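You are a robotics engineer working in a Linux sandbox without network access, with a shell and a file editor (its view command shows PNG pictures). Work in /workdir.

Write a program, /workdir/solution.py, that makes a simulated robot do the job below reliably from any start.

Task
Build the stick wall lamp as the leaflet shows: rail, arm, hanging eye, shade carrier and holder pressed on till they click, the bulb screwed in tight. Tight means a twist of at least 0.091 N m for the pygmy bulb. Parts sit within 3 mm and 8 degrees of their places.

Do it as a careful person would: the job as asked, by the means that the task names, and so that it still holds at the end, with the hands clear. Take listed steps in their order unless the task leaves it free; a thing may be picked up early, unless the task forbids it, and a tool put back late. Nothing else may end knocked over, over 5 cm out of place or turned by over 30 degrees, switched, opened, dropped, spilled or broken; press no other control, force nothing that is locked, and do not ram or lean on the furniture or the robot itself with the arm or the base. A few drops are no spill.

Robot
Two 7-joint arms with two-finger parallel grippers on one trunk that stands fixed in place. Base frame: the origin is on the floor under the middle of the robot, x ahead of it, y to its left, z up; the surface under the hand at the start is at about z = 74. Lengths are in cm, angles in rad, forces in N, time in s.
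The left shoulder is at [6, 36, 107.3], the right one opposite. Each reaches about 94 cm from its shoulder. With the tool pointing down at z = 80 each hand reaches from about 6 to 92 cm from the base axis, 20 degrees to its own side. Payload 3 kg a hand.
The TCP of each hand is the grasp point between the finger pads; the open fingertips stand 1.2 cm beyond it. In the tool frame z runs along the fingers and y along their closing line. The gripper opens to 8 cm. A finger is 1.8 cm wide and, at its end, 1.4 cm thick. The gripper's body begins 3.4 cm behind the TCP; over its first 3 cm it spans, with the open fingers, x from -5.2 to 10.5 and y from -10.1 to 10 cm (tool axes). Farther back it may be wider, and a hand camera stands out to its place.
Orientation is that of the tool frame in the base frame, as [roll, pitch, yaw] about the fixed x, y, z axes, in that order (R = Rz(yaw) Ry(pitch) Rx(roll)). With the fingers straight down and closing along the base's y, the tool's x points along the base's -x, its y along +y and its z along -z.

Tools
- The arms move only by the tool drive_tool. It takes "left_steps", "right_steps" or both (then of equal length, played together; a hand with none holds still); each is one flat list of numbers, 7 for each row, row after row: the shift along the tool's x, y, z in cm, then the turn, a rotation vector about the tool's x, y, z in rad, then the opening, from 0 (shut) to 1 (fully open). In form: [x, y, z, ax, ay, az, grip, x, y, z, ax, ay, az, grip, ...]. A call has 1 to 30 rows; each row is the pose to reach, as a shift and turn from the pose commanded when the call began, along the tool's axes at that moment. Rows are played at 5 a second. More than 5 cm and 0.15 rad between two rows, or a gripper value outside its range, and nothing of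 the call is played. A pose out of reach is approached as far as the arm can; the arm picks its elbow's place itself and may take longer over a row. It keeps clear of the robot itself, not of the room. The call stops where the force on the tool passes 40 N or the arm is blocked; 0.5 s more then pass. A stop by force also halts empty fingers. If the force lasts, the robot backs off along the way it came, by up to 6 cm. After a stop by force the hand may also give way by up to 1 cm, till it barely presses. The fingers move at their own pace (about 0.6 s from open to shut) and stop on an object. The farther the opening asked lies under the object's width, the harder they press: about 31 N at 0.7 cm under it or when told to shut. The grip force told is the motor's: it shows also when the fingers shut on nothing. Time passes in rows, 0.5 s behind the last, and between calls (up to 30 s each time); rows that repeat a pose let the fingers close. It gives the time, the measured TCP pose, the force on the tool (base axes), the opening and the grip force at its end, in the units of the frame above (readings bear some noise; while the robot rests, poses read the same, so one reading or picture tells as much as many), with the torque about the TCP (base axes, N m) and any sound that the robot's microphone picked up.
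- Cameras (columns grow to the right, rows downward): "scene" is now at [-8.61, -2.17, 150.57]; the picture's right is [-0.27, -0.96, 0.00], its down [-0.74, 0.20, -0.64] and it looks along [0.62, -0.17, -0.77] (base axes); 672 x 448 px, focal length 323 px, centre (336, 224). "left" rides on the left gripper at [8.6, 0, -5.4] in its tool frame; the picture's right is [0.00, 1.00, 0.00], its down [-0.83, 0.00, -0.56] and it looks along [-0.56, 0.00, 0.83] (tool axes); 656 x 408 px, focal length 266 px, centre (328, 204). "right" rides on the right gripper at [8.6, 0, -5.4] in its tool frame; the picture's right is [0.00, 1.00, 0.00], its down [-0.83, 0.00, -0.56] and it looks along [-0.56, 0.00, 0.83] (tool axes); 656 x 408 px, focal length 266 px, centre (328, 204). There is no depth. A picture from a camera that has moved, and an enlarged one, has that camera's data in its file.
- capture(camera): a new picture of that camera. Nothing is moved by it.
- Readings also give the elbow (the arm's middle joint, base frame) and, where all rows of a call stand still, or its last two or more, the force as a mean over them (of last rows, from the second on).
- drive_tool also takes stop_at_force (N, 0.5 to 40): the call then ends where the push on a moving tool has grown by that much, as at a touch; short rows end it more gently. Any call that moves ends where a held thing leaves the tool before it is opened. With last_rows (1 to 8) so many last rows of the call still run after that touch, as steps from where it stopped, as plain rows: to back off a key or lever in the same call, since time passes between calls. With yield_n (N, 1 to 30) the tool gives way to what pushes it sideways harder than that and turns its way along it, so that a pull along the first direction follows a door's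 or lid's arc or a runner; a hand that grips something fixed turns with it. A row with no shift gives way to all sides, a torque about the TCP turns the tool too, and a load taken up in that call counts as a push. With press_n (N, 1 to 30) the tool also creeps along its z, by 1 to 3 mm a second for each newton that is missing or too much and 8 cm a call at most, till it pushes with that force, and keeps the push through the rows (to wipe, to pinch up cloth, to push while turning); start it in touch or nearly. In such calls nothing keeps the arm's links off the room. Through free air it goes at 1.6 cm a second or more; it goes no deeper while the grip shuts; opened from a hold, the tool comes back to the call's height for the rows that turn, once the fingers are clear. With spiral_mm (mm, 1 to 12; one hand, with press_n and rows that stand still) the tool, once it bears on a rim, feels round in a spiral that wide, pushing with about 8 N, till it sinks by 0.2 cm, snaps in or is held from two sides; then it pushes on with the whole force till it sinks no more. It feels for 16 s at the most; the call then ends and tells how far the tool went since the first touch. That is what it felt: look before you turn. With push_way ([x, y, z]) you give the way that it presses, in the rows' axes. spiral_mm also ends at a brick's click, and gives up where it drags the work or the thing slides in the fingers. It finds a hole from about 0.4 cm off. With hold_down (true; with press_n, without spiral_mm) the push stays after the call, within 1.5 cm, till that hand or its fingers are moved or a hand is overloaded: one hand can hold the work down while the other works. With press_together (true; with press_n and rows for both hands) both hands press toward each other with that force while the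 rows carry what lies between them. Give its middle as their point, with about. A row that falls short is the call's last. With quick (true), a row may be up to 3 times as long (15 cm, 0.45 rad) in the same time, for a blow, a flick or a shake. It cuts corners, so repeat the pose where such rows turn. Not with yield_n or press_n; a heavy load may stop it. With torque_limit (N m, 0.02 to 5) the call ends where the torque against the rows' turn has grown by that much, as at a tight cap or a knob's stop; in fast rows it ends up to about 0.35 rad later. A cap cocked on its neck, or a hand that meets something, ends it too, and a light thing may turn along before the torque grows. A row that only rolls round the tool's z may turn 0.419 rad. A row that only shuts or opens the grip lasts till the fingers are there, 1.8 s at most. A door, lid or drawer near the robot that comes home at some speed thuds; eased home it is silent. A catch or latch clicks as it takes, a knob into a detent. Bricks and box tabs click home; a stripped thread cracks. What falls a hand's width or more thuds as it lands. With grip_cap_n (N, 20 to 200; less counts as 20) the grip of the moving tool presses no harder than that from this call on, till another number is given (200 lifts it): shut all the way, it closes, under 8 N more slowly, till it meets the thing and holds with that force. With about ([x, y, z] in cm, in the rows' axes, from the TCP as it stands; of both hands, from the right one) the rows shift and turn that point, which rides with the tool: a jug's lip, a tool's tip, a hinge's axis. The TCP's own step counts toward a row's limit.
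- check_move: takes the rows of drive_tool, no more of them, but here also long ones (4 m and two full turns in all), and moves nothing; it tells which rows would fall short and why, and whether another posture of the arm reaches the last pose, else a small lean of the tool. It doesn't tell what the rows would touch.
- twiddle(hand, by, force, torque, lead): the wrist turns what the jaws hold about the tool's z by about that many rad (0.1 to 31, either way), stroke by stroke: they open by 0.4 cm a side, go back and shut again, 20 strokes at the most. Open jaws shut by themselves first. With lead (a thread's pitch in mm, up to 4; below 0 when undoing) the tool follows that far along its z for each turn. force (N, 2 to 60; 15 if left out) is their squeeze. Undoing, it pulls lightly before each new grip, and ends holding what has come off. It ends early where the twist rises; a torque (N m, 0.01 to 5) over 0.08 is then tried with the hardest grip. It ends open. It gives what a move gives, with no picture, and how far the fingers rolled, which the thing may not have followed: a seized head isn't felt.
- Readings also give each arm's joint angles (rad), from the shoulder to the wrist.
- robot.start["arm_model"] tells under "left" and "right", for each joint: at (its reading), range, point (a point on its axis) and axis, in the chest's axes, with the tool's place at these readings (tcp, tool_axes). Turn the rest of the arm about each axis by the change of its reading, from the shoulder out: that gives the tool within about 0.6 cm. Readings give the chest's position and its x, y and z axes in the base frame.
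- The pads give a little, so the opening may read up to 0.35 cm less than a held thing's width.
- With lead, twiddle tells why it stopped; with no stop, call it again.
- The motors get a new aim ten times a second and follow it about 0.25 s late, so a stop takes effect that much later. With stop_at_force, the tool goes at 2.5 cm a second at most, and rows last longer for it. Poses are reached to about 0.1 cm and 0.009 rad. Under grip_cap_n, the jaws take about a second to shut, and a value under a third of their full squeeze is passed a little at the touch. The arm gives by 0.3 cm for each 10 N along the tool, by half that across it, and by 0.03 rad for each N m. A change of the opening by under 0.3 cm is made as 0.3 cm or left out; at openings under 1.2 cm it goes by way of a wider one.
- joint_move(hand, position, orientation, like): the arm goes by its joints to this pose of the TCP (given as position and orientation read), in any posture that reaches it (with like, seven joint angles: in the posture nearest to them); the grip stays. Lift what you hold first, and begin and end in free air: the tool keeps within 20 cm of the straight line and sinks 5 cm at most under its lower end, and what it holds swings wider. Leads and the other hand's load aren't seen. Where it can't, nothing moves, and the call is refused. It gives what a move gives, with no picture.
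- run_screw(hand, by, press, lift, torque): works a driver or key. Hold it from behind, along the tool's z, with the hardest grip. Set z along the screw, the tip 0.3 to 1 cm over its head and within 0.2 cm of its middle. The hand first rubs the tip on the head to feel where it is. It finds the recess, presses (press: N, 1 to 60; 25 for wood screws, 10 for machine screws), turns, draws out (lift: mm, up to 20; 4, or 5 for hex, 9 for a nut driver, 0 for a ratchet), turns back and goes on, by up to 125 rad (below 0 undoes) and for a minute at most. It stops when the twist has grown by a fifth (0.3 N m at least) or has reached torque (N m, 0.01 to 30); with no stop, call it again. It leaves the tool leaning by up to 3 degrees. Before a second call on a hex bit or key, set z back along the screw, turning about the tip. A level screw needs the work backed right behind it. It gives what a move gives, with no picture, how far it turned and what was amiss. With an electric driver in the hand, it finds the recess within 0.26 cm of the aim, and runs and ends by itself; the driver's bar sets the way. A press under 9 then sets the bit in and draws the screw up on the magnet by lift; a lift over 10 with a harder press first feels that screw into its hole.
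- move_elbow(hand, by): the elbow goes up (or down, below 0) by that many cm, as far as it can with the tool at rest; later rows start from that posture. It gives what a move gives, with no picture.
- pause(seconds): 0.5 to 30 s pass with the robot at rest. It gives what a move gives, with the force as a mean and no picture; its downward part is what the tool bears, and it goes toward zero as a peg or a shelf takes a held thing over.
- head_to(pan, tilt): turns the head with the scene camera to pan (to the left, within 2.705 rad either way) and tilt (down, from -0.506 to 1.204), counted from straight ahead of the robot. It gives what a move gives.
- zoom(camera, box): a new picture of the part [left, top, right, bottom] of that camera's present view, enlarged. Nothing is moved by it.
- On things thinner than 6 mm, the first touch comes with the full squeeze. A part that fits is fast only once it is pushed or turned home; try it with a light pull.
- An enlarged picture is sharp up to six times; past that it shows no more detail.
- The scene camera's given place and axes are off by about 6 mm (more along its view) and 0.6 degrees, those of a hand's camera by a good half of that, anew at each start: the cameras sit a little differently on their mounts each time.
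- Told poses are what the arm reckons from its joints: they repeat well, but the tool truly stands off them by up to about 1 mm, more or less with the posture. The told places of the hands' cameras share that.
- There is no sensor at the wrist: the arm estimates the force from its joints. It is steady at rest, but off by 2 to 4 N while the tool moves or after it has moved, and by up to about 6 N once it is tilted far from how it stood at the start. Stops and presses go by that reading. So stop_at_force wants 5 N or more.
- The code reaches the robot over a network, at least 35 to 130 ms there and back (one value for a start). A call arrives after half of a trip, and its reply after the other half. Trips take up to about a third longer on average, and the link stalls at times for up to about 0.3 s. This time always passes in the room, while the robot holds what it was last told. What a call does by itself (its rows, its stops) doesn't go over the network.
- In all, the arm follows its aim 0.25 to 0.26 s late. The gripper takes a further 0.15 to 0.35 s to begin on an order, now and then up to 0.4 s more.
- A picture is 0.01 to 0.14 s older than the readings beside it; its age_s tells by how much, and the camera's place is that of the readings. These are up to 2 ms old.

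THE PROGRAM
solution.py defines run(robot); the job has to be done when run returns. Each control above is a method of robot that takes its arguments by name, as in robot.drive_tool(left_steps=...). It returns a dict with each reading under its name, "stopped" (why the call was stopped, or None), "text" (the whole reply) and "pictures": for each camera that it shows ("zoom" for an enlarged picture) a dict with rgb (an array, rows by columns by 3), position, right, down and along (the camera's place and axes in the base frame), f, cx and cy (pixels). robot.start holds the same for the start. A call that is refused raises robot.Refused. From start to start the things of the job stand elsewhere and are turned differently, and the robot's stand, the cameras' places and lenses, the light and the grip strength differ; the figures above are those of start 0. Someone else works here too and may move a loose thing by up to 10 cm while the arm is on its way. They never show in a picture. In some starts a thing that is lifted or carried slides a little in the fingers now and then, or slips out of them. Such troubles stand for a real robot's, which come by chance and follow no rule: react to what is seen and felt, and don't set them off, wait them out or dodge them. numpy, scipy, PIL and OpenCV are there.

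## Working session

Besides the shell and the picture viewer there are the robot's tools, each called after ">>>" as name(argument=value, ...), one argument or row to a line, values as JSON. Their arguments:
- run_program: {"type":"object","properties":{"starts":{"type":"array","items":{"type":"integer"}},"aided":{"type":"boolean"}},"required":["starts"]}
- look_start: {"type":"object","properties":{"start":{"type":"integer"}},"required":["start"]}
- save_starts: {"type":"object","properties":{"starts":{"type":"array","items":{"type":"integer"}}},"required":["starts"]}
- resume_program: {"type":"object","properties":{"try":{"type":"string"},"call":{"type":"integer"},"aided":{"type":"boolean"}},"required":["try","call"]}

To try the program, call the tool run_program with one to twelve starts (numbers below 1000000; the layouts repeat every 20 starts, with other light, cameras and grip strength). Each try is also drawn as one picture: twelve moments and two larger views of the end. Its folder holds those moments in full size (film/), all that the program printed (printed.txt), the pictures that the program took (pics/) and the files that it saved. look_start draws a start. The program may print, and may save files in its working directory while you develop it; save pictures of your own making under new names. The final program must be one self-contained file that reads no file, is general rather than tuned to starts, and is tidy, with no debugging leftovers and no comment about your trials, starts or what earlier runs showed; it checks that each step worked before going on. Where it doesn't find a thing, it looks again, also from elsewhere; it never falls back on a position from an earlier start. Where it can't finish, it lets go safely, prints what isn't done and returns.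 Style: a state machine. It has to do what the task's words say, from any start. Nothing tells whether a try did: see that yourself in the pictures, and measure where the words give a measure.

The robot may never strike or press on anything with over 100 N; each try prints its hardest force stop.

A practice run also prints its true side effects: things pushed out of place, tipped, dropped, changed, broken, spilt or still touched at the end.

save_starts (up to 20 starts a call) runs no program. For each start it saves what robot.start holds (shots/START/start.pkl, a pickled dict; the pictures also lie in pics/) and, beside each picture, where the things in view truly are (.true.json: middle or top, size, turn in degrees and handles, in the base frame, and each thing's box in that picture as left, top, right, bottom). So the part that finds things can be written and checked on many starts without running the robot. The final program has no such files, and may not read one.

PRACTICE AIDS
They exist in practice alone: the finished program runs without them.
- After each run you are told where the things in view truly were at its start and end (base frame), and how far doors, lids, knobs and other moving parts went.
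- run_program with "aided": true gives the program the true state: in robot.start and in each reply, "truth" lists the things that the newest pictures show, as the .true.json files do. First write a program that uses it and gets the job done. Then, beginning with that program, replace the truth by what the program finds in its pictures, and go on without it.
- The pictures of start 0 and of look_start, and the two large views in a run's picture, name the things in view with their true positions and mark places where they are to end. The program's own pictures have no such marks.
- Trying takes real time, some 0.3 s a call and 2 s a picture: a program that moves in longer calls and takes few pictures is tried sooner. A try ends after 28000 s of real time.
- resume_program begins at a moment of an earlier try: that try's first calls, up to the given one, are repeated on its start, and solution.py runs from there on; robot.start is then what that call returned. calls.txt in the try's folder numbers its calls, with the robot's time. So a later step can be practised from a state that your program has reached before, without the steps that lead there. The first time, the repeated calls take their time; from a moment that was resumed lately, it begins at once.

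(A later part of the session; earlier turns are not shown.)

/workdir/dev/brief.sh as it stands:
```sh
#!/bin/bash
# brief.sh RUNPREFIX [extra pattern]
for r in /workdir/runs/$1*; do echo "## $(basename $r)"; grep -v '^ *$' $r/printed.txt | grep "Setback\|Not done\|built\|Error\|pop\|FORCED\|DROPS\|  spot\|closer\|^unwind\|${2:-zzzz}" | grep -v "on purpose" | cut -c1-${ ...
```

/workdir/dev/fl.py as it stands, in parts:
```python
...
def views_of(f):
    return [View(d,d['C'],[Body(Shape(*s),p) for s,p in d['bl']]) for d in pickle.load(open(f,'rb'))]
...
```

>>> run_program(
  starts=[6,7,8,9,10,11],
  aided=true,
)

```text
start 6: the program ran to its end; ended at 1754 s after 1193 calls; force stops 0; side effects: none; picture: runs/041_start6/film.png
truly, at the start (base frame, cm): slatted back plate middle [46.4, -12.6, 76.6], turned -91.0 degrees; triangle brace middle [45.1, 5.9, 79.1], turned -91.0 degrees; triangle brace middle [52.1, 5.8, 79.1], turned -91.0 degrees; drum shade middle [49.6, -42.1, 81.6], turned -91.0 degrees; notched rail middle [36.1, 8.0, 77.2], turned -91.0 degrees; forked arm middle [50.7, 16.4, 81.8], turned -91.0 degrees; shade carrier middle [36.7, -31.5, 77.2], turned -91.0 degrees; ribbed bulb holder middle [48.7, -31.6, 78.1], turned -91.0 degrees; pygmy bulb middle [36.6, -42.0, 79.1], turned -91.0 degrees; green craft board middle [44.4, -12.6, 76.1], turned -91.0 degrees; stick wall lamp leaflet middle [73.3, -22.5, 87.3], turned -86.0 degrees
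truly, at the end (base frame, cm): slatted back plate middle [46.6, -12.3, 76.6], turned -92.0 degrees; triangle brace middle [45.6, -6.2, 79.7], turned -92.0 degrees; triangle brace middle [48.0, -6.3, 79.7], turned -92.0 degrees; drum shade middle [46.7, -8.2, 94.5], turned -96.0 degrees; notched rail middle [46.6, -11.0, 77.0], turned -92.0 degrees; forked arm middle [46.7, -8.2, 82.5], turned -92.0 degrees; hanging eye middle [47.0, -1.2, 77.1], turned -92.0 degrees; shade carrier middle [46.7, -8.2, 88.5], turned -96.0 degrees; ribbed bulb holder middle [46.7, -8.2, 91.1], turned -98.0 degrees; pygmy bulb middle [46.7, -8.2, 94.3], turned 133.0 degrees; stick wall lamp leaflet middle [73.3, -22.5, 87.3], turned -86.0 degrees; green craft board middle [44.4, -12.6, 76.1], turned -91.0 degrees
n 0.00 sw 0.96 w 5.60 at [0.  0.  9.6] -> right c0.1 lean 0.00 sw 0.88 w 5.60 at [0.  0.  9.6] 
sight [-0.046  0.049 -0.027  0.     0.     0.014] 0.68/188
at [-0.001  0.014 -0.029  0.002 -0.002  0.002] False 8.399999999999993
gap 5.62 for 5.6
measure: slid [-0.009 -0.008 -0.018 -0.005  0.002 -0.003] sup 0.79/178 lamp [-0.286  1.955  0.118  0.002 -0.005 -0.071] sup 0.49/193
off [ 0.094  0.013 10.308 -0.004 -0.002 -0.024]
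measure: slid [-0.006 -0.006  0.011 -0.    -0.002  0.004] sup 0.82/186 lamp [-0.318  1.83   0.088  0.001 -0.005 -0.099] sup 0.60/132
off [ 0.029 -0.011  2.007 -0.003 -0.     0.023]
in [-0.057  0.016 -0.002 -0.001 -0.     0.004] [3.5, 1.6, 1.8] 5
inspect (array([-0.009, -0.024,  0.007, -0.002,  0.002, -0.001]), '0.80/211') lamp [-0.371  1.861 -0.095] 0.58
inspect (array([ 0.01 , -0.021, -0.024, -0.005, -0.   ,  0.   ]), '0.81/31') (array([-0.019, -0.016,  0.011, -0.003,  0.001,  0.002]), '0.78/37') lamp [-0.34  2.11 -0.03] 0.59
The lamp is built.
------------------------------------------------------------------------------------------------------------------------------------------------------------------------------------------------------------------------------------------------------------------------------------------------------------------------------------------------------------------------------------------------------------------------------------------------------------------------------------------------------------------------------------------------------------------------------------------------------------------------------------------------------------------------------------------------------------------------------------------------------------------------------------------------------------------------------------------------------------------------------------------------------------------------------------------------------------------------------------------------------------------------------------------------------------------------------------------------------------------------------------------------------------------------------------------------------------------------------------------------------------------------------------------------------------------------------------------------------------------------------------------------------------------------------------------------------------------------------------------------------------------------------------------------------------
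real time 1701 cpu 259

start 7: the program ran to its end; ended at 1376 s after 938 calls; force stops 0; side effects: none; picture: runs/041_start7/film.png
truly, at the start (base frame, cm): slatted back plate middle [46.6, -2.1, 76.6], turned -90.0 degrees; triangle brace middle [45.1, 16.4, 79.1], turned -90.0 degrees; triangle brace middle [52.1, 16.4, 79.1], turned -90.0 degrees; drum shade middle [50.0, -31.6, 81.6], turned -90.0 degrees; notched rail middle [36.1, 18.5, 77.2], turned -90.0 degrees; forked arm middle [50.6, 26.9, 81.8], turned -90.0 degrees; hanging eye middle [40.1, 29.2, 76.5], turned -90.0 degrees; shade carrier middle [37.0, -21.0, 77.2], turned -90.0 degrees; ribbed bulb holder middle [49.0, -21.1, 78.1], turned -90.0 degrees; pygmy bulb middle [37.0, -31.5, 79.1], turned -90.0 degrees; green craft board middle [44.6, -2.1, 76.1], turned -90.0 degrees; stick wall lamp leaflet middle [78.0, 7.4, 87.3], turned -89.0 degrees
truly, at the end (base frame, cm): slatted back plate middle [46.4, -1.9, 76.6], turned -89.0 degrees; triangle brace middle [45.1, 4.1, 79.7], turned -89.0 degrees; triangle brace middle [47.5, 4.1, 79.7], turned -89.0 degrees; drum shade middle [46.4, 2.2, 94.5], turned -91.0 degrees; notched rail middle [46.4, -0.6, 77.0], turned -89.0 degrees; forked arm middle [46.4, 2.1, 82.5], turned 90.0 degrees; hanging eye middle [46.3, 9.2, 77.1], turned -89.0 degrees; shade carrier middle [46.4, 2.1, 88.5], turned 180.0 degrees; ribbed bulb holder middle [46.4, 2.1, 91.1], turned -90.0 degrees; pygmy bulb middle [46.4, 2.1, 94.3], turned 136.0 degrees
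0 sw 1.00 w 5.60 at [0.  0.  9.6] -> right c0.1 lean 0.00 sw 0.96 w 5.60 at [0.  0.  9.6] 
sight [ 0.007  0.015  0.002  0.     0.    -0.027] 0.70/195
at [ 0.101  0.025 -0.013  0.     0.003  0.003] False 8.399999999999997
gap 5.61 for 5.6
measure: slid [-0.032 -0.01  -0.055 -0.002  0.006 -0.003] sup 0.73/213 lamp [-0.223  1.781  0.062  0.002  0.001 -0.002] sup 0.59/177
off [-0.046  0.055 10.392  0.001 -0.011  0.001]
measure: slid [ 0.026 -0.008  0.064  0.001 -0.005 -0.001] sup 0.83/178 lamp [-0.187  1.783  0.041  0.001 -0.001 -0.   ] sup 0.69/116
off [ 0.103  0.011  1.978  0.002  0.004 -0.006]
in [-0.078 -0.036 -0.012  0.002  0.004 -0.006] [-1.7, -2.1, 5.1] 5
inspect (array([-0.077, -0.056, -0.009, -0.003,  0.005, -0.008]), '0.82/188') lamp [-0.19   1.772 -0.   ] 0.68
inspect (array([ 0.022, -0.001, -0.023, -0.001, -0.002,  0.001]), '0.80/31') (array([ 0.016, -0.013, -0.006,  0.001, -0.001,  0.003]), '0.77/36') lamp [-0.208  1.878  0.013] 0.71
The lamp is built.
--------------------------------------------------------------------------------------------------------------------------------------------------------------------------------------------------------------------------------------------------------------------------------------------------------------------------------------------------------------------------------------------------------------------------------------------------------------------------------------------------------------------------------------------------------------------------------------------------------------------------------------------------------------------------------------------------------------------------------------------------------------------------------------------------------------------------------------------------------------------------------------------------------------------------------------------------------------------------------------------------------------------------------------------------------------------------------------------------------------------------------------------------------------------------------------------------------------------------------------------------------------------------------------------------------------------------------------------------------------------------------------------------------------------------------------------------------------------------------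----------------------------------------------------------------------------
real time 1284 cpu 195

start 8: the program ran to its end; ended at 1180 s after 798 calls; force stops 0; side effects: none; picture: runs/041_start8/film.png
truly, at the start (base frame, cm): slatted back plate middle [47.9, -2.5, 76.6], turned -93.0 degrees; triangle brace middle [47.3, 16.0, 79.1], turned -93.0 degrees; triangle brace middle [54.3, 15.7, 79.1], turned -93.0 degrees; drum shade middle [50.0, -32.2, 81.6], turned -93.0 degrees; notched rail middle [38.4, 18.4, 77.2], turned -93.0 degrees; forked arm middle [53.3, 26.2, 81.8], turned -93.0 degrees; hanging eye middle [42.9, 29.0, 76.5], turned -93.0 degrees; shade carrier middle [37.5, -21.1, 77.2], turned -93.0 degrees; ribbed bulb holder middle [49.5, -21.6, 78.1], turned -93.0 degrees; pygmy bulb middle [37.0, -31.6, 79.1], turned -93.0 degrees; stick wall lamp leaflet middle [77.7, -9.8, 87.3], turned -89.0 degrees; green craft board middle [45.9, -2.5, 76.1], turned -93.0 degrees
truly, at the end (base frame, cm): slatted back plate middle [47.6, -2.7, 76.6], turned -93.0 degrees; triangle brace middle [46.8, 3.3, 79.7], turned -94.0 degrees; triangle brace middle [49.2, 3.2, 79.7], turned -93.0 degrees; drum shade middle [47.9, 1.3, 94.5], turned -94.0 degrees; notched rail middle [47.7, -1.4, 77.0], turned -93.0 degrees; forked arm middle [47.9, 1.3, 82.5], turned -92.0 degrees; hanging eye middle [48.3, 8.3, 77.1], turned -94.0 degrees; shade carrier middle [47.9, 1.3, 88.5], turned -93.0 degrees; ribbed bulb holder middle [47.8, 1.3, 91.1], turned -93.0 degrees; pygmy bulb middle [47.8, 1.3, 94.3], turned 141.0 degrees; stick wall lamp leaflet middle [77.7, -9.8, 87.3], turned -89.0 degrees
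00 sw 0.95 w 5.60 at [0.  0.  9.6] -> right c0.1 lean 0.01 sw 0.96 w 5.60 at [0.  0.  9.6] 
sight [-0.063 -0.052 -0.015  0.     0.     0.019] 0.61/188
at [ 0.026  0.033 -0.011 -0.002 -0.003  0.003] False 8.399999999999995
gap 5.61 for 5.6
measure: slid [ 0.073  0.067 -0.019 -0.004 -0.    -0.005] sup 0.67/228 lamp [ 0.188  1.602  0.053 -0.001 -0.001 -0.014] sup 0.53/167
off [ 0.061  0.037 10.368  0.004 -0.003  0.002]
measure: slid [ 0.019 -0.018  0.019 -0.001 -0.005  0.001] sup 0.80/182 lamp [ 0.173  1.604  0.018 -0.002 -0.001 -0.014] sup 0.66/117
off [-0.07  -0.103  2.014 -0.006  0.007  0.002]
in [-0.072 -0.047  0.004  0.    -0.001  0.002] [0.1, -1.9, 5.3] 5
inspect (array([-0.037, -0.013, -0.005, -0.001,  0.006, -0.004]), '0.77/194') lamp [ 0.173  1.617 -0.011] 0.65
inspect (array([-0.018, -0.001, -0.042,  0.002, -0.004, -0.   ]), '0.81/31') (array([ 0.006,  0.005, -0.024,  0.002, -0.   , -0.005]), '0.80/37') lamp [ 0.146  1.699 -0.012] 0.74
The lamp is built.
--------------------------------------------------------------------------------------------------------------------------------------------------------------------------------------------------------------------------------------------------------------------------------------------------------------------------------------------------------------------------------------------------------------------------------------------------------------------------------------------------------------------------------------------------------------------------------------------------------------------------------------------------------------------------------------------------------------------------------------------------------------------------------------------------------------------------------------------------------------------------------------------------------------------------------------------------------------------------------------------------------------------------------------------------------------------------------------------------------------------------------------------------------------------------------------------------------------------------------------------------------------------------------------------------------------------------------------------------------------------------------------------------------------------------------------------------------------------------------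----------------------------------------------------------------------------
real time 1094 cpu 184

start 9: the program ran to its end; ended at 1241 s after 787 calls; force stops 0; side effects: none; picture: runs/041_start9/film.png
truly, at the start (base frame, cm): slatted back plate middle [56.5, -2.8, 76.6], turned -92.0 degrees; triangle brace middle [55.5, 15.7, 79.1], turned -92.0 degrees; triangle brace middle [62.5, 15.6, 79.1], turned -92.0 degrees; drum shade middle [59.2, -32.4, 81.6], turned -92.0 degrees; notched rail middle [46.5, 18.0, 77.2], turned -92.0 degrees; forked arm middle [61.2, 26.1, 81.8], turned -92.0 degrees; hanging eye middle [50.8, 28.6, 76.5], turned -92.0 degrees; shade carrier middle [46.4, -21.5, 77.2], turned -92.0 degrees; ribbed bulb holder middle [58.4, -21.9, 78.1], turned -92.0 degrees; pygmy bulb middle [46.2, -32.0, 79.1], turned -92.0 degrees; stick wall lamp leaflet middle [88.9, -8.0, 87.3], turned -71.0 degrees; green craft board middle [54.5, -2.7, 76.1], turned -92.0 degrees
truly, at the end (base frame, cm): slatted back plate middle [56.4, -2.8, 76.6], turned -92.0 degrees; triangle brace middle [55.4, 3.3, 79.7], turned -92.0 degrees; triangle brace middle [57.7, 3.2, 79.7], turned -92.0 degrees; drum shade middle [56.6, 1.2, 94.5], turned -92.0 degrees; notched rail middle [56.4, -1.5, 77.0], turned -92.0 degrees; forked arm middle [56.5, 1.2, 82.5], turned -93.0 degrees; hanging eye middle [56.7, 8.2, 77.1], turned -92.0 degrees; shade carrier middle [56.5, 1.2, 88.5], turned -91.0 degrees; ribbed bulb holder middle [56.5, 1.2, 91.1], turned -91.0 degrees; pygmy bulb middle [56.5, 1.2, 94.3], turned 122.0 degrees
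6 for 5.6
measure: slid [-0.059 -0.073 -0.137  0.005  0.007  0.001] sup 0.72/224 lamp [-0.017  1.883  0.06  -0.    -0.001 -0.001] sup 0.59/176
off [ 0.05  -0.006 10.468  0.004 -0.006  0.003]
measure: slid [ 0.014  0.018  0.092  0.001 -0.006 -0.004] sup 0.83/176 lamp [-0.026  1.901  0.051 -0.    -0.001 -0.   ] sup 0.71/119
off [0.026 0.012 1.986 0.004 0.008 0.006]
in [-0.01   0.03   0.025  0.002  0.    -0.003] [-0.6, -0.6, 4.6] 5
inspect (array([-0.001,  0.047, -0.001, -0.002,  0.006, -0.004]), '0.80/190') lamp [-0.016  1.909 -0.001] 0.67
inspect (array([-0.012, -0.006, -0.033,  0.005, -0.003, -0.001]), '0.80/32') (array([-0.092,  0.013,  0.041,  0.138,  0.003,  0.007]), '0.83/38') lamp [-0.03   1.866 -0.002] 0.72
straighten [-5.801  0.055  5.688  2.501  0.005  1.896]
inspect (array([-0.004, -0.008, -0.029,  0.005, -0.003, -0.002]), '0.80/32') (array([-0.002,  0.026, -0.035,  0.006, -0.002, -0.002]), '0.82/38') lamp [-0.026  1.878 -0.002] 0.73
The lamp is built.
--------------------------------------------------------------------------------------------------------------------------------------------------------------------------------------------------------------------------------------------------------------------------------------------------------------------------------------------------------------------------------------------------------------------------------------------------------------------------------------------------------------------------------------------------------------------------------------------------------------------------------------------------------------------------------------------------------------------------------------------------------------------------------------------------------------------------------------------------------------------------------------------------------------------------------------------------------------------------------------------------------------------------------------------------------------------------------------------------------------------------------------------------------------------------------------------------------------------------------------------------------------------------------------------------------------------------------------------------------------------------------------------------------------------------------------------------------------------------------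----------------------------------------------------------------------------
real time 1163 cpu 189

start 10: the program ran to its end; ended at 1180 s after 798 calls; force stops 0; side effects: none; picture: runs/041_start10/film.png
truly, at the start (base frame, cm): slatted back plate middle [51.4, 3.0, 76.6], turned -90.0 degrees; triangle brace middle [49.9, 21.5, 79.1], turned -90.0 degrees; triangle brace middle [56.9, 21.5, 79.1], turned -90.0 degrees; drum shade middle [54.9, -26.5, 81.6], turned -90.0 degrees; notched rail middle [40.9, 23.5, 77.2], turned -90.0 degrees; forked arm middle [55.4, 32.0, 81.8], turned -90.0 degrees; hanging eye middle [44.9, 34.2, 76.5], turned -90.0 degrees; shade carrier middle [41.9, -16.0, 77.2], turned -90.0 degrees; ribbed bulb holder middle [53.9, -16.0, 78.1], turned -90.0 degrees; pygmy bulb middle [41.9, -26.5, 79.1], turned -90.0 degrees; green craft board middle [49.4, 3.0, 76.1], turned -90.0 degrees; stick wall lamp leaflet middle [80.7, 10.0, 87.3], turned -101.0 degrees
truly, at the end (base frame, cm): slatted back plate middle [51.5, 2.8, 76.6], turned -90.0 degrees; triangle brace middle [50.4, 8.8, 79.7], turned -91.0 degrees; triangle brace middle [52.8, 8.8, 79.7], turned -90.0 degrees; drum shade middle [51.6, 6.8, 94.5], turned -90.0 degrees; notched rail middle [51.5, 4.1, 77.0], turned -90.0 degrees; forked arm middle [51.5, 6.8, 82.5], turned -90.0 degrees; hanging eye middle [51.6, 13.8, 77.1], turned -90.0 degrees; shade carrier middle [51.5, 6.8, 88.5], turned 180.0 degrees; ribbed bulb holder middle [51.5, 6.8, 91.1], turned -90.0 degrees; pygmy bulb middle [51.5, 6.8, 94.3], turned 128.0 degrees; green craft board middle [49.4, 3.0, 76.1], turned -90.0 degrees
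0 sw 0.96 w 5.60 at [0.  0.  9.6] -> right c0.1 lean 0.01 sw 0.97 w 5.60 at [0.  0.  9.6] 
sight [-0.048  0.033 -0.014  0.     0.     0.008] 0.65/186
at [-0.022 -0.065 -0.038 -0.002  0.001 -0.001] False 8.399999999999999
gap 5.61 for 5.6
measure: slid [-0.039 -0.016 -0.106  0.     0.007 -0.002] sup 0.67/225 lamp [ 0.255  2.077  0.055  0.    -0.001 -0.005] sup 0.56/171
off [-0.053  0.045 10.418  0.004 -0.008  0.002]
measure: slid [ 0.043  0.009  0.07  -0.    -0.006  0.001] sup 0.81/181 lamp [ 0.263  2.097  0.053 -0.    -0.003 -0.004] sup 0.70/117
off [ 0.024 -0.041  1.954 -0.006  0.004  0.002]
in [-0.054  0.036  0.005 -0.    -0.002  0.002] [-0.1, -2.4, 3.2] 5
inspect (array([-0.009,  0.019,  0.014,  0.   ,  0.001, -0.002]), '0.79/187') lamp [ 0.239  2.07  -0.004] 0.68
inspect (array([-0.007,  0.009, -0.036,  0.001, -0.004, -0.   ]), '0.76/32') (array([-0.036,  0.   , -0.021,  0.004, -0.003, -0.002]), '0.79/37') lamp [ 0.106  2.122 -0.005] 0.72
The lamp is built.
--------------------------------------------------------------------------------------------------------------------------------------------------------------------------------------------------------------------------------------------------------------------------------------------------------------------------------------------------------------------------------------------------------------------------------------------------------------------------------------------------------------------------------------------------------------------------------------------------------------------------------------------------------------------------------------------------------------------------------------------------------------------------------------------------------------------------------------------------------------------------------------------------------------------------------------------------------------------------------------------------------------------------------------------------------------------------------------------------------------------------------------------------------------------------------------------------------------------------------------------------------------------------------------------------------------------------------------------------------------------------------------------------------------------------------------------------------------------------------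----------------------------------------------------------------------------
real time 1096 cpu 157

start 11: the program ran to its end; ended at 3178 s after 2057 calls; force stops 0; side effects: none; picture: runs/041_start11/film.png
truly, at the start (base frame, cm): slatted back plate middle [47.1, 0.2, 76.6], turned -93.0 degrees; triangle brace middle [46.4, 18.7, 79.1], turned -93.0 degrees; triangle brace middle [53.4, 18.4, 79.1], turned -93.0 degrees; drum shade middle [49.3, -29.5, 81.6], turned -93.0 degrees; notched rail middle [37.5, 21.1, 77.2], turned -93.0 degrees; forked arm middle [52.4, 29.0, 81.8], turned -93.0 degrees; hanging eye middle [42.0, 31.7, 76.5], turned -93.0 degrees; shade carrier middle [36.8, -18.4, 77.2], turned -93.0 degrees; ribbed bulb holder middle [48.8, -18.9, 78.1], turned -93.0 degrees; pygmy bulb middle [36.3, -28.9, 79.1], turned -93.0 degrees; green craft board middle [45.1, 0.3, 76.1], turned -93.0 degrees; stick wall lamp leaflet middle [79.2, 6.8, 87.3], turned -97.0 degrees
truly, at the end (base frame, cm): slatted back plate middle [47.1, 0.1, 76.6], turned -93.0 degrees; triangle brace middle [46.2, 6.8, 80.1], turned -92.0 degrees; triangle brace middle [48.6, 6.1, 79.7], turned -92.0 degrees; drum shade middle [49.3, -29.5, 81.6], turned -93.0 degrees; notched rail middle [47.2, 1.4, 77.0], turned -93.0 degrees; forked arm middle [52.4, 29.0, 81.8], turned -93.0 degrees; hanging eye middle [42.0, 31.7, 76.5], turned -93.0 degrees; shade carrier middle [36.8, -18.4, 77.2], turned -93.0 degrees; ribbed bulb holder middle [48.8, -18.9, 78.1], turned -93.0 degrees; pygmy bulb middle [36.3, -28.9, 79.1], turned -93.0 degrees
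.001  0.     0.     0.002]
   holder 0.62/222 [ 0.004 -0.001 -0.01   0.     0.     0.   ]
   bulb 0.62/128 [-0.003  0.001  0.004  0.     0.    -0.005]
   arm 0.50/208 [-0.002 -0.001  0.004  0.     0.     0.004]
   shade 0.49/982 [-0.002 -0.001 -0.     0.     0.     0.   ]
===== brace 3024.4
hunt brace [-30.537 -12.581  -0.196] [[-26.8, -13.2, 0.0], [-32.8, -13.2, 0.0], [-23.6, -21.6, -1.9], [-29.6, -15.6, -1.9], [-10.0, -22.8, -1.9], [-25.6, -25.6, -1.9]]
  spot [-26.8 -13.2   0. ] 4 (array([-30.345, -12.573,  -0.057,   1.477,   0.719,   0.752]), '0.37/121')
  closer [-30.315 -12.572   0.013   1.495   0.717   0.757] 0.35/183
  spot [-32.8 -13.2   0. ] 4 None
  spot [-23.6 -21.6  -1.9] 1 None
  spot [-29.6 -15.6  -1.9] 2 None
  spot [-10.  -22.8  -1.9] 4 (array([ -8.481, -25.904,  -1.331,  -0.133,  -0.088,  -2.415]), '0.19/57')
  spot [-25.6 -25.6  -1.9] 1 None
Setback: the brace was not found
Not done: brace, arm, hanging eye, shade carrier, holder, bulb, shade
--------------------------------------------------------------------------------------------------------------------------------------------------------------------------------------------------------------------------------------------------------------------------------------------------------------------------------------------------------------------------------------------------------------------------------------------------------------------------------------------------------------------------------------------------------------------------------------------------------------------------------------------------------------------------------------------------------------------------------------------------------------------------------------------------------------------------------------------------------------------------------------------------------------------------------------------------------------------------------------------------------------------------------------------------------------------------------------------------------------------------------------------------------------------------------------------------------------------------------------------------------------------------------------------------------------------------------------------------------------------------------------------------------------------------------------------------------------------------------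----------------------------------------------------------------------------
real time 2890 cpu 766
```

```bash
cd /workdir && W=150 dev/brief.sh 041 | grep -v "  spot\|closer" ; grep -v "check row\|^calib\|^  *[a-z ]* 0\.[0-9]*/" runs/041_start11/printed.txt | grep -A45 "FORCED brace" | cut -c1-190 | head -70
```

```text
## 041_start10
 1 DROPS ['brace', 'hanging eye', 'shade carrier']
 1 FORCED brace [-9.208  0.741  3.57 ] call 126
 1 FORCED hanging eye [-12.279   1.317   3.506] call 328
 1 FORCED shade carrier [10.887 -4.053  6.902] call 518
 1 unwind right [-1.99  -0.4    2.571  2.349 -2.346  0.075 -0.3  ] 0.0 2.5
 1 The lamp is built.
## 041_start11
 1 DROPS ['brace', 'arm', 'holder']
 1 FORCED brace [-6.794  0.775  3.506] call 123
 1 Setback: the brace was not found
 1 Setback: the brace was not found
 1 Setback: there is no way to take the brace
 1 Setback: the brace was not found
 1 Setback: the brace was not found
 1 Setback: the brace was not found
 1 Setback: the brace was not found
 1 Setback: the brace was not found
 1 Setback: the brace was not found
 1 Setback: the brace was not found
 1 Setback: the brace was not found
 1 Setback: the brace was not found
 1 Not done: brace, arm, hanging eye, shade carrier, holder, bulb, shade
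## 041_start6
 1 DROPS ['rail', 'brace', 'hanging eye']
 1 FORCED rail [-1.868  1.664  4.27 ] call 62
 1 FORCED brace [-15.405   0.664   3.53 ] call 375
 3 Setback: there is no place for the watching hand
 1 FORCED hanging eye [-21.744  -1.72    3.572] call 760
 1 The lamp is built.
## 041_start7
 1 DROPS ['brace', 'shade carrier', 'bulb']
 1 FORCED brace [-12.247   5.371   3.544] call 96
 1 unwind right [-0.169  0.119  0.597  2.492  1.571  1.36   1.168] 0.0 2.5
 1 Setback: the arm slipped out of the left hand
 1 FORCED shade carrier [-0.421  0.421 13.414] call 522
 1 FORCED bulb [29.583 -7.485  6.614] call 714
 1 The lamp is built.
## 041_start8
 1 DROPS ['brace', 'brace', 'arm']
 1 FORCED brace [-17.687   7.284   3.597] call 95
 1 FORCED brace [-9.013  0.812  3.503] call 260
 1 FORCED arm [-28.964   6.045   7.004] call 425
 1 The lamp is built.
## 041_start9
 1 DROPS ['rail', 'brace', 'arm']
 1 FORCED rail [-19.913  -8.1     4.295] call 63
 1 FORCED brace [-17.685   7.183   3.545] call 206
 1 FORCED arm [-29.023   5.963   4.626] call 403
 1 The lamp is built.
FORCED brace [-6.794  0.775  3.506] call 123
Setback: dropped on purpose
search: lamp [ 0.013  2.036  0.002 -0.    -0.001  0.001] 0.58
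===== brace 228.6
hunt brace [-6.794  0.775  3.506] [[-6.0, 0.8, 0.6], [-26.8, -13.2, 0.0], [-32.4, -13.2, 0.0], [0.4, 3.2, 0.6], [-9.6, -23.2, -1.9], [1.6, -23.6, -1.9], [12.0, -22.8, -1.9]]
  spot [-5.986  0.83   0.597] 4 (array([-3.155,  6.797,  2.274,  1.537, -1.636,  0.998]), '0.32/95')
  closer [-3.418  1.176 -0.92  -0.74   0.941  1.441] 0.34/106
  spot [-26.8 -13.2   0. ] 4 (array([-30.392, -12.557,  -0.114,   1.458,   0.729,   0.738]), '0.34/120')
  closer [-30.378 -12.557  -0.087   1.466   0.724   0.744] 0.35/182
  spot [-32.4 -13.2   0. ] 4 (array([-27.361, -13.949,   2.59 ,   0.05 ,  -2.223,  -0.097]), '0.25/132')
  spot [0.4 3.2 0.6] 4 (array([-1.502,  2.634,  0.103, -0.043, -0.012, -0.007]), '0.34/73')
  closer [-1.499  2.661  0.06   0.002 -0.036 -3.132] 0.29/157
  spot [ -9.6 -23.2  -1.9] 4 (array([ -7.418, -25.704,  -1.632,   0.042,  -0.033,  -2.5  ]), '0.18/58')
   check  row 3, 4, 5 (row 3: joint 3, 7 at its end (1 is at the shoulder); short by 0.7 cm and 0.122 rad; another posture of the arm reaches the last pose)
   check  row 3, 4, 5 (row 3: joint 3, 7 at its end (1 is at the shoulder); short by 2.6 cm and 0.332 rad; another posture of the arm reaches the last pose)
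   check  row 3, 4, 5 (row 3: joint 3, 7 at its end (1 is at the shoulder); short by 1.0 cm and 0.122 rad; another posture of the arm reaches the last pose)
  spot [  1.6 -23.6  -1.9] 4 None
   check  row 3, 4, 5 (row 3: joint 3, 7 at its end (1 is at the shoulder); short by 0.3 cm and 0.07 rad; another posture of the arm reaches the last pose)
   check  row 3, 4, 5 (row 3: joint 3, 7 at its end (1 is at the shoulder); short by 2.2 cm and 0.262 rad; another posture of the arm reaches the last pose)
   check  row 3, 4, 5 (row 3: joint 3, 7 at its end (1 is at the shoulder); short by 1.1 cm and 0.105 rad; another posture of the arm reaches the last pose)
   check  row 3, 4, 5 (row 3: joint 3, 7 at its end (1 is at the shoulder); short by 4.4 cm and 0.419 rad; another posture of the arm reaches the last pose)
   check  row 3, 4, 5 (row 3: joint 3, 7 at its end (1 is at the shoulder); short by 3.4 cm and 0.279 rad; another posture of the arm reaches the last pose)
  spot [ 12.  -22.8  -1.9] 4 None
Setback: the brace was not found
search: lamp [ 0.014  2.034 -0.004 -0.001 -0.001  0.001] 0.59
===== brace 632.1
hunt brace [-6.794  0.775  3.506] [[-6.0, 0.8, 0.6], [-26.4, -13.2, 0.0], [-32.8, -13.2, 0.0], [0.0, 3.2, 0.6], [-9.6, -22.8, -1.9], [1.6, -23.6, -1.9], [-19.6, -21.2, -1.9]]
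  spot [-5.986  0.83   0.59 ] 4 (array([-3.347,  3.156,  3.647,  1.301,  1.187, -1.097]), '0.32/118')
  closer [-3.307 -3.23   3.24  -1.216  1.091  1.16 ] 0.30/244
  spot [-26.4 -13.2   0. ] 4 (array([-26.43 , -14.959,   2.041,  -1.945,   0.345,   2.251]), '0.16/113')
  spot [-32.8 -13.2   0. ] 4 None
  spot [0.  3.2 0.6] 4 (array([ 2.531, -2.459,  3.595, -1.247,  1.154,  1.151]), '0.32/115')
  closer [ 2.567  3.982  3.489  1.162 -1.275  1.271] 0.24/239
  spot [ -9.6 -22.8  -1.9] 4 (array([ -9.317, -26.399,   1.444,  -0.446,   1.749,   0.319]), '0.21/55')
   check  row 3, 4, 5 (row 3: joint 3, 7 at its end (1 is at the shoulder); short by 0.6 cm and 0.105 rad; another posture of the arm reaches the last pose)
   check  row 3, 4, 5 (row 3: joint 3, 7 at its end (1 is at the shoulder); short by 2.6 cm and 0.332 rad; another posture of the arm reaches the last pose)
   check  row 3, 4, 5 (row 3: joint 3, 7 at its end (1 is at the shoulder); short by 1.0 cm and 0.122 rad; another posture of the arm reaches the last pose)
  spot [  1.6 -23.6  -1.9] 4 None
  spot [-19.6 -21.2  -1.9] 1 None
Setback: the brace was not found
search: lamp [ 0.014  2.033  0.004 -0.001 -0.001  0.   ] 0.58
===== brace 983.5
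hunt brace [-6.794  0.775  3.506] [[-6.0, 0.8, 0.6], [-26.4, -13.2, 0.0], [-32.8, -13.2, 0.0], [0.4, 3.2, 0.6], [-9.6, -22.8, -1.9], [16.4, -9.2, 0.0], [1.6, -23.6, -1.9]]
  spot [-5.986  0.831  0.601] 4 (array([-3.351,  3.201,  3.7  ,  1.265,  1.148, -1.117]), '0.31/129')
  closer [-3.315 -3.265  3.509 -1.237  1.111  1.142] 0.29/242
  spot [-26.4 -13.2   0. ] 4 (array([-30.535, -12.563,  -0.17 ,   1.433,   0.731,   0.729]), '0.53/76')
```

```bash
cd /workdir && ls runs/041_start11/*hunt*.jpg | head -3; grep -h CHANGE runs/041_start11/printed.txt | head -5; python3 -c "
exec(open('/workdir/dev/fl.py').read())
import re
f=sorted(glob.glob('runs/041_start11/d*_hunt.pkl'))[0]; print(f)
V=views_of(f); I=[v.rgb[::-1,::-1,::-1] for v in V]
cv2.imwrite('/tmp/a.jpg',np.vstack([np.hstack(I[:2]),np.hstack(I[2:])]))"
```

```text
runs/041_start11/o08_hunt.jpg
runs/041_start11/o09_hunt.jpg
runs/041_start11/o10_hunt.jpg
runs/041_start11/d1018_hunt.pkl[ WARN:0@0.855] global loadsave.cpp:1063 imwrite_ Unsupported depth image for selected encoder is fallbacked to CV_8U.
```

View /tmp/a.jpg

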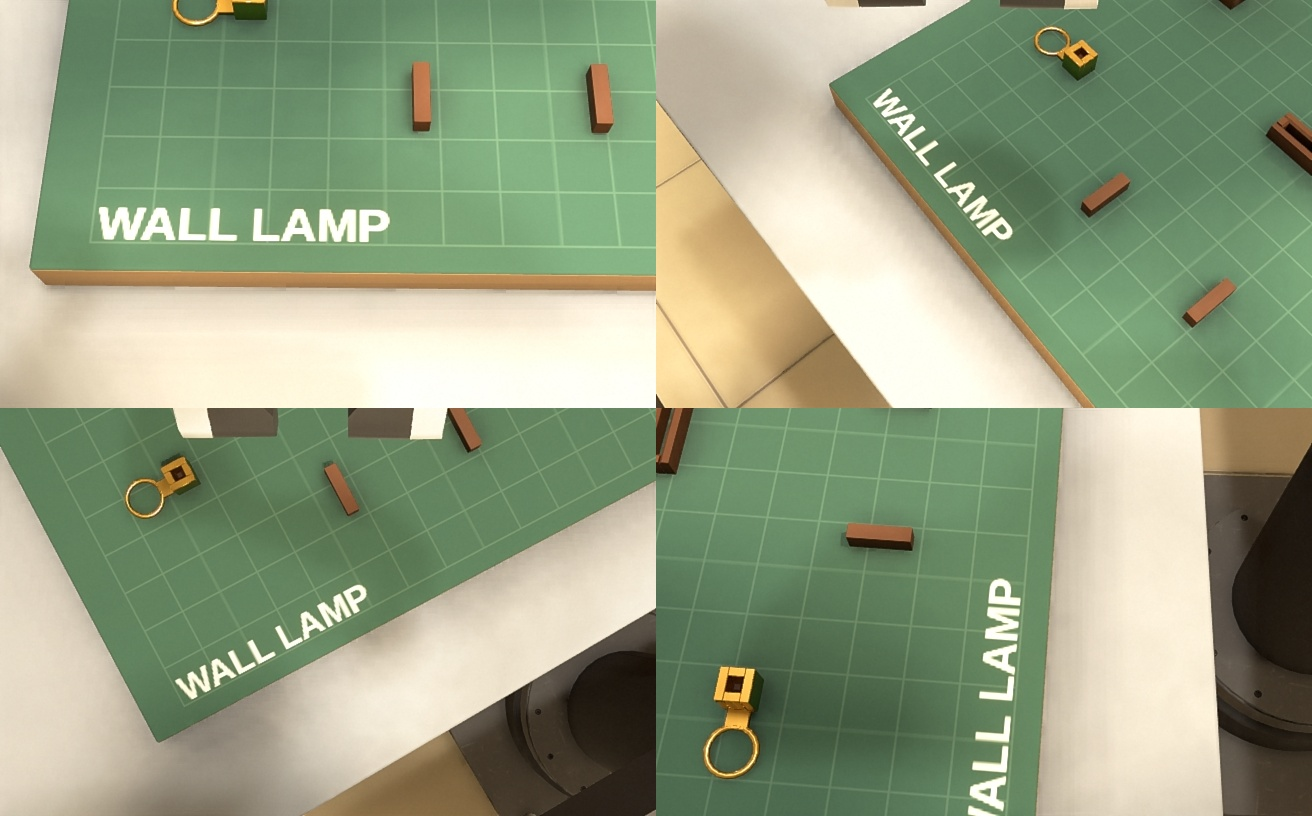

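```bash
cd /workdir && python3 -c "
exec(open('/workdir/dev/fl.py').read())
import re
f=sorted(glob.glob('runs/041_start11/d???_hunt.pkl'))[0]; print(f)
V=views_of(f); I=[v.rgb[::-1,::-1,::-1].astype(np.uint8) for v in V]
cv2.imwrite('/tmp/a.jpg',np.vstack([np.hstack(I[:2]),np.hstack(I[2:])]))"; ls runs/041_start11/st_*hunt.pkl | head -3
```

```text
runs/041_start11/d192_hunt.pkl
runs/041_start11/st_1124_2_hunt.pkl
runs/041_start11/st_1259_2_hunt.pkl
runs/041_start11/st_1417_2_hunt.pkl
```

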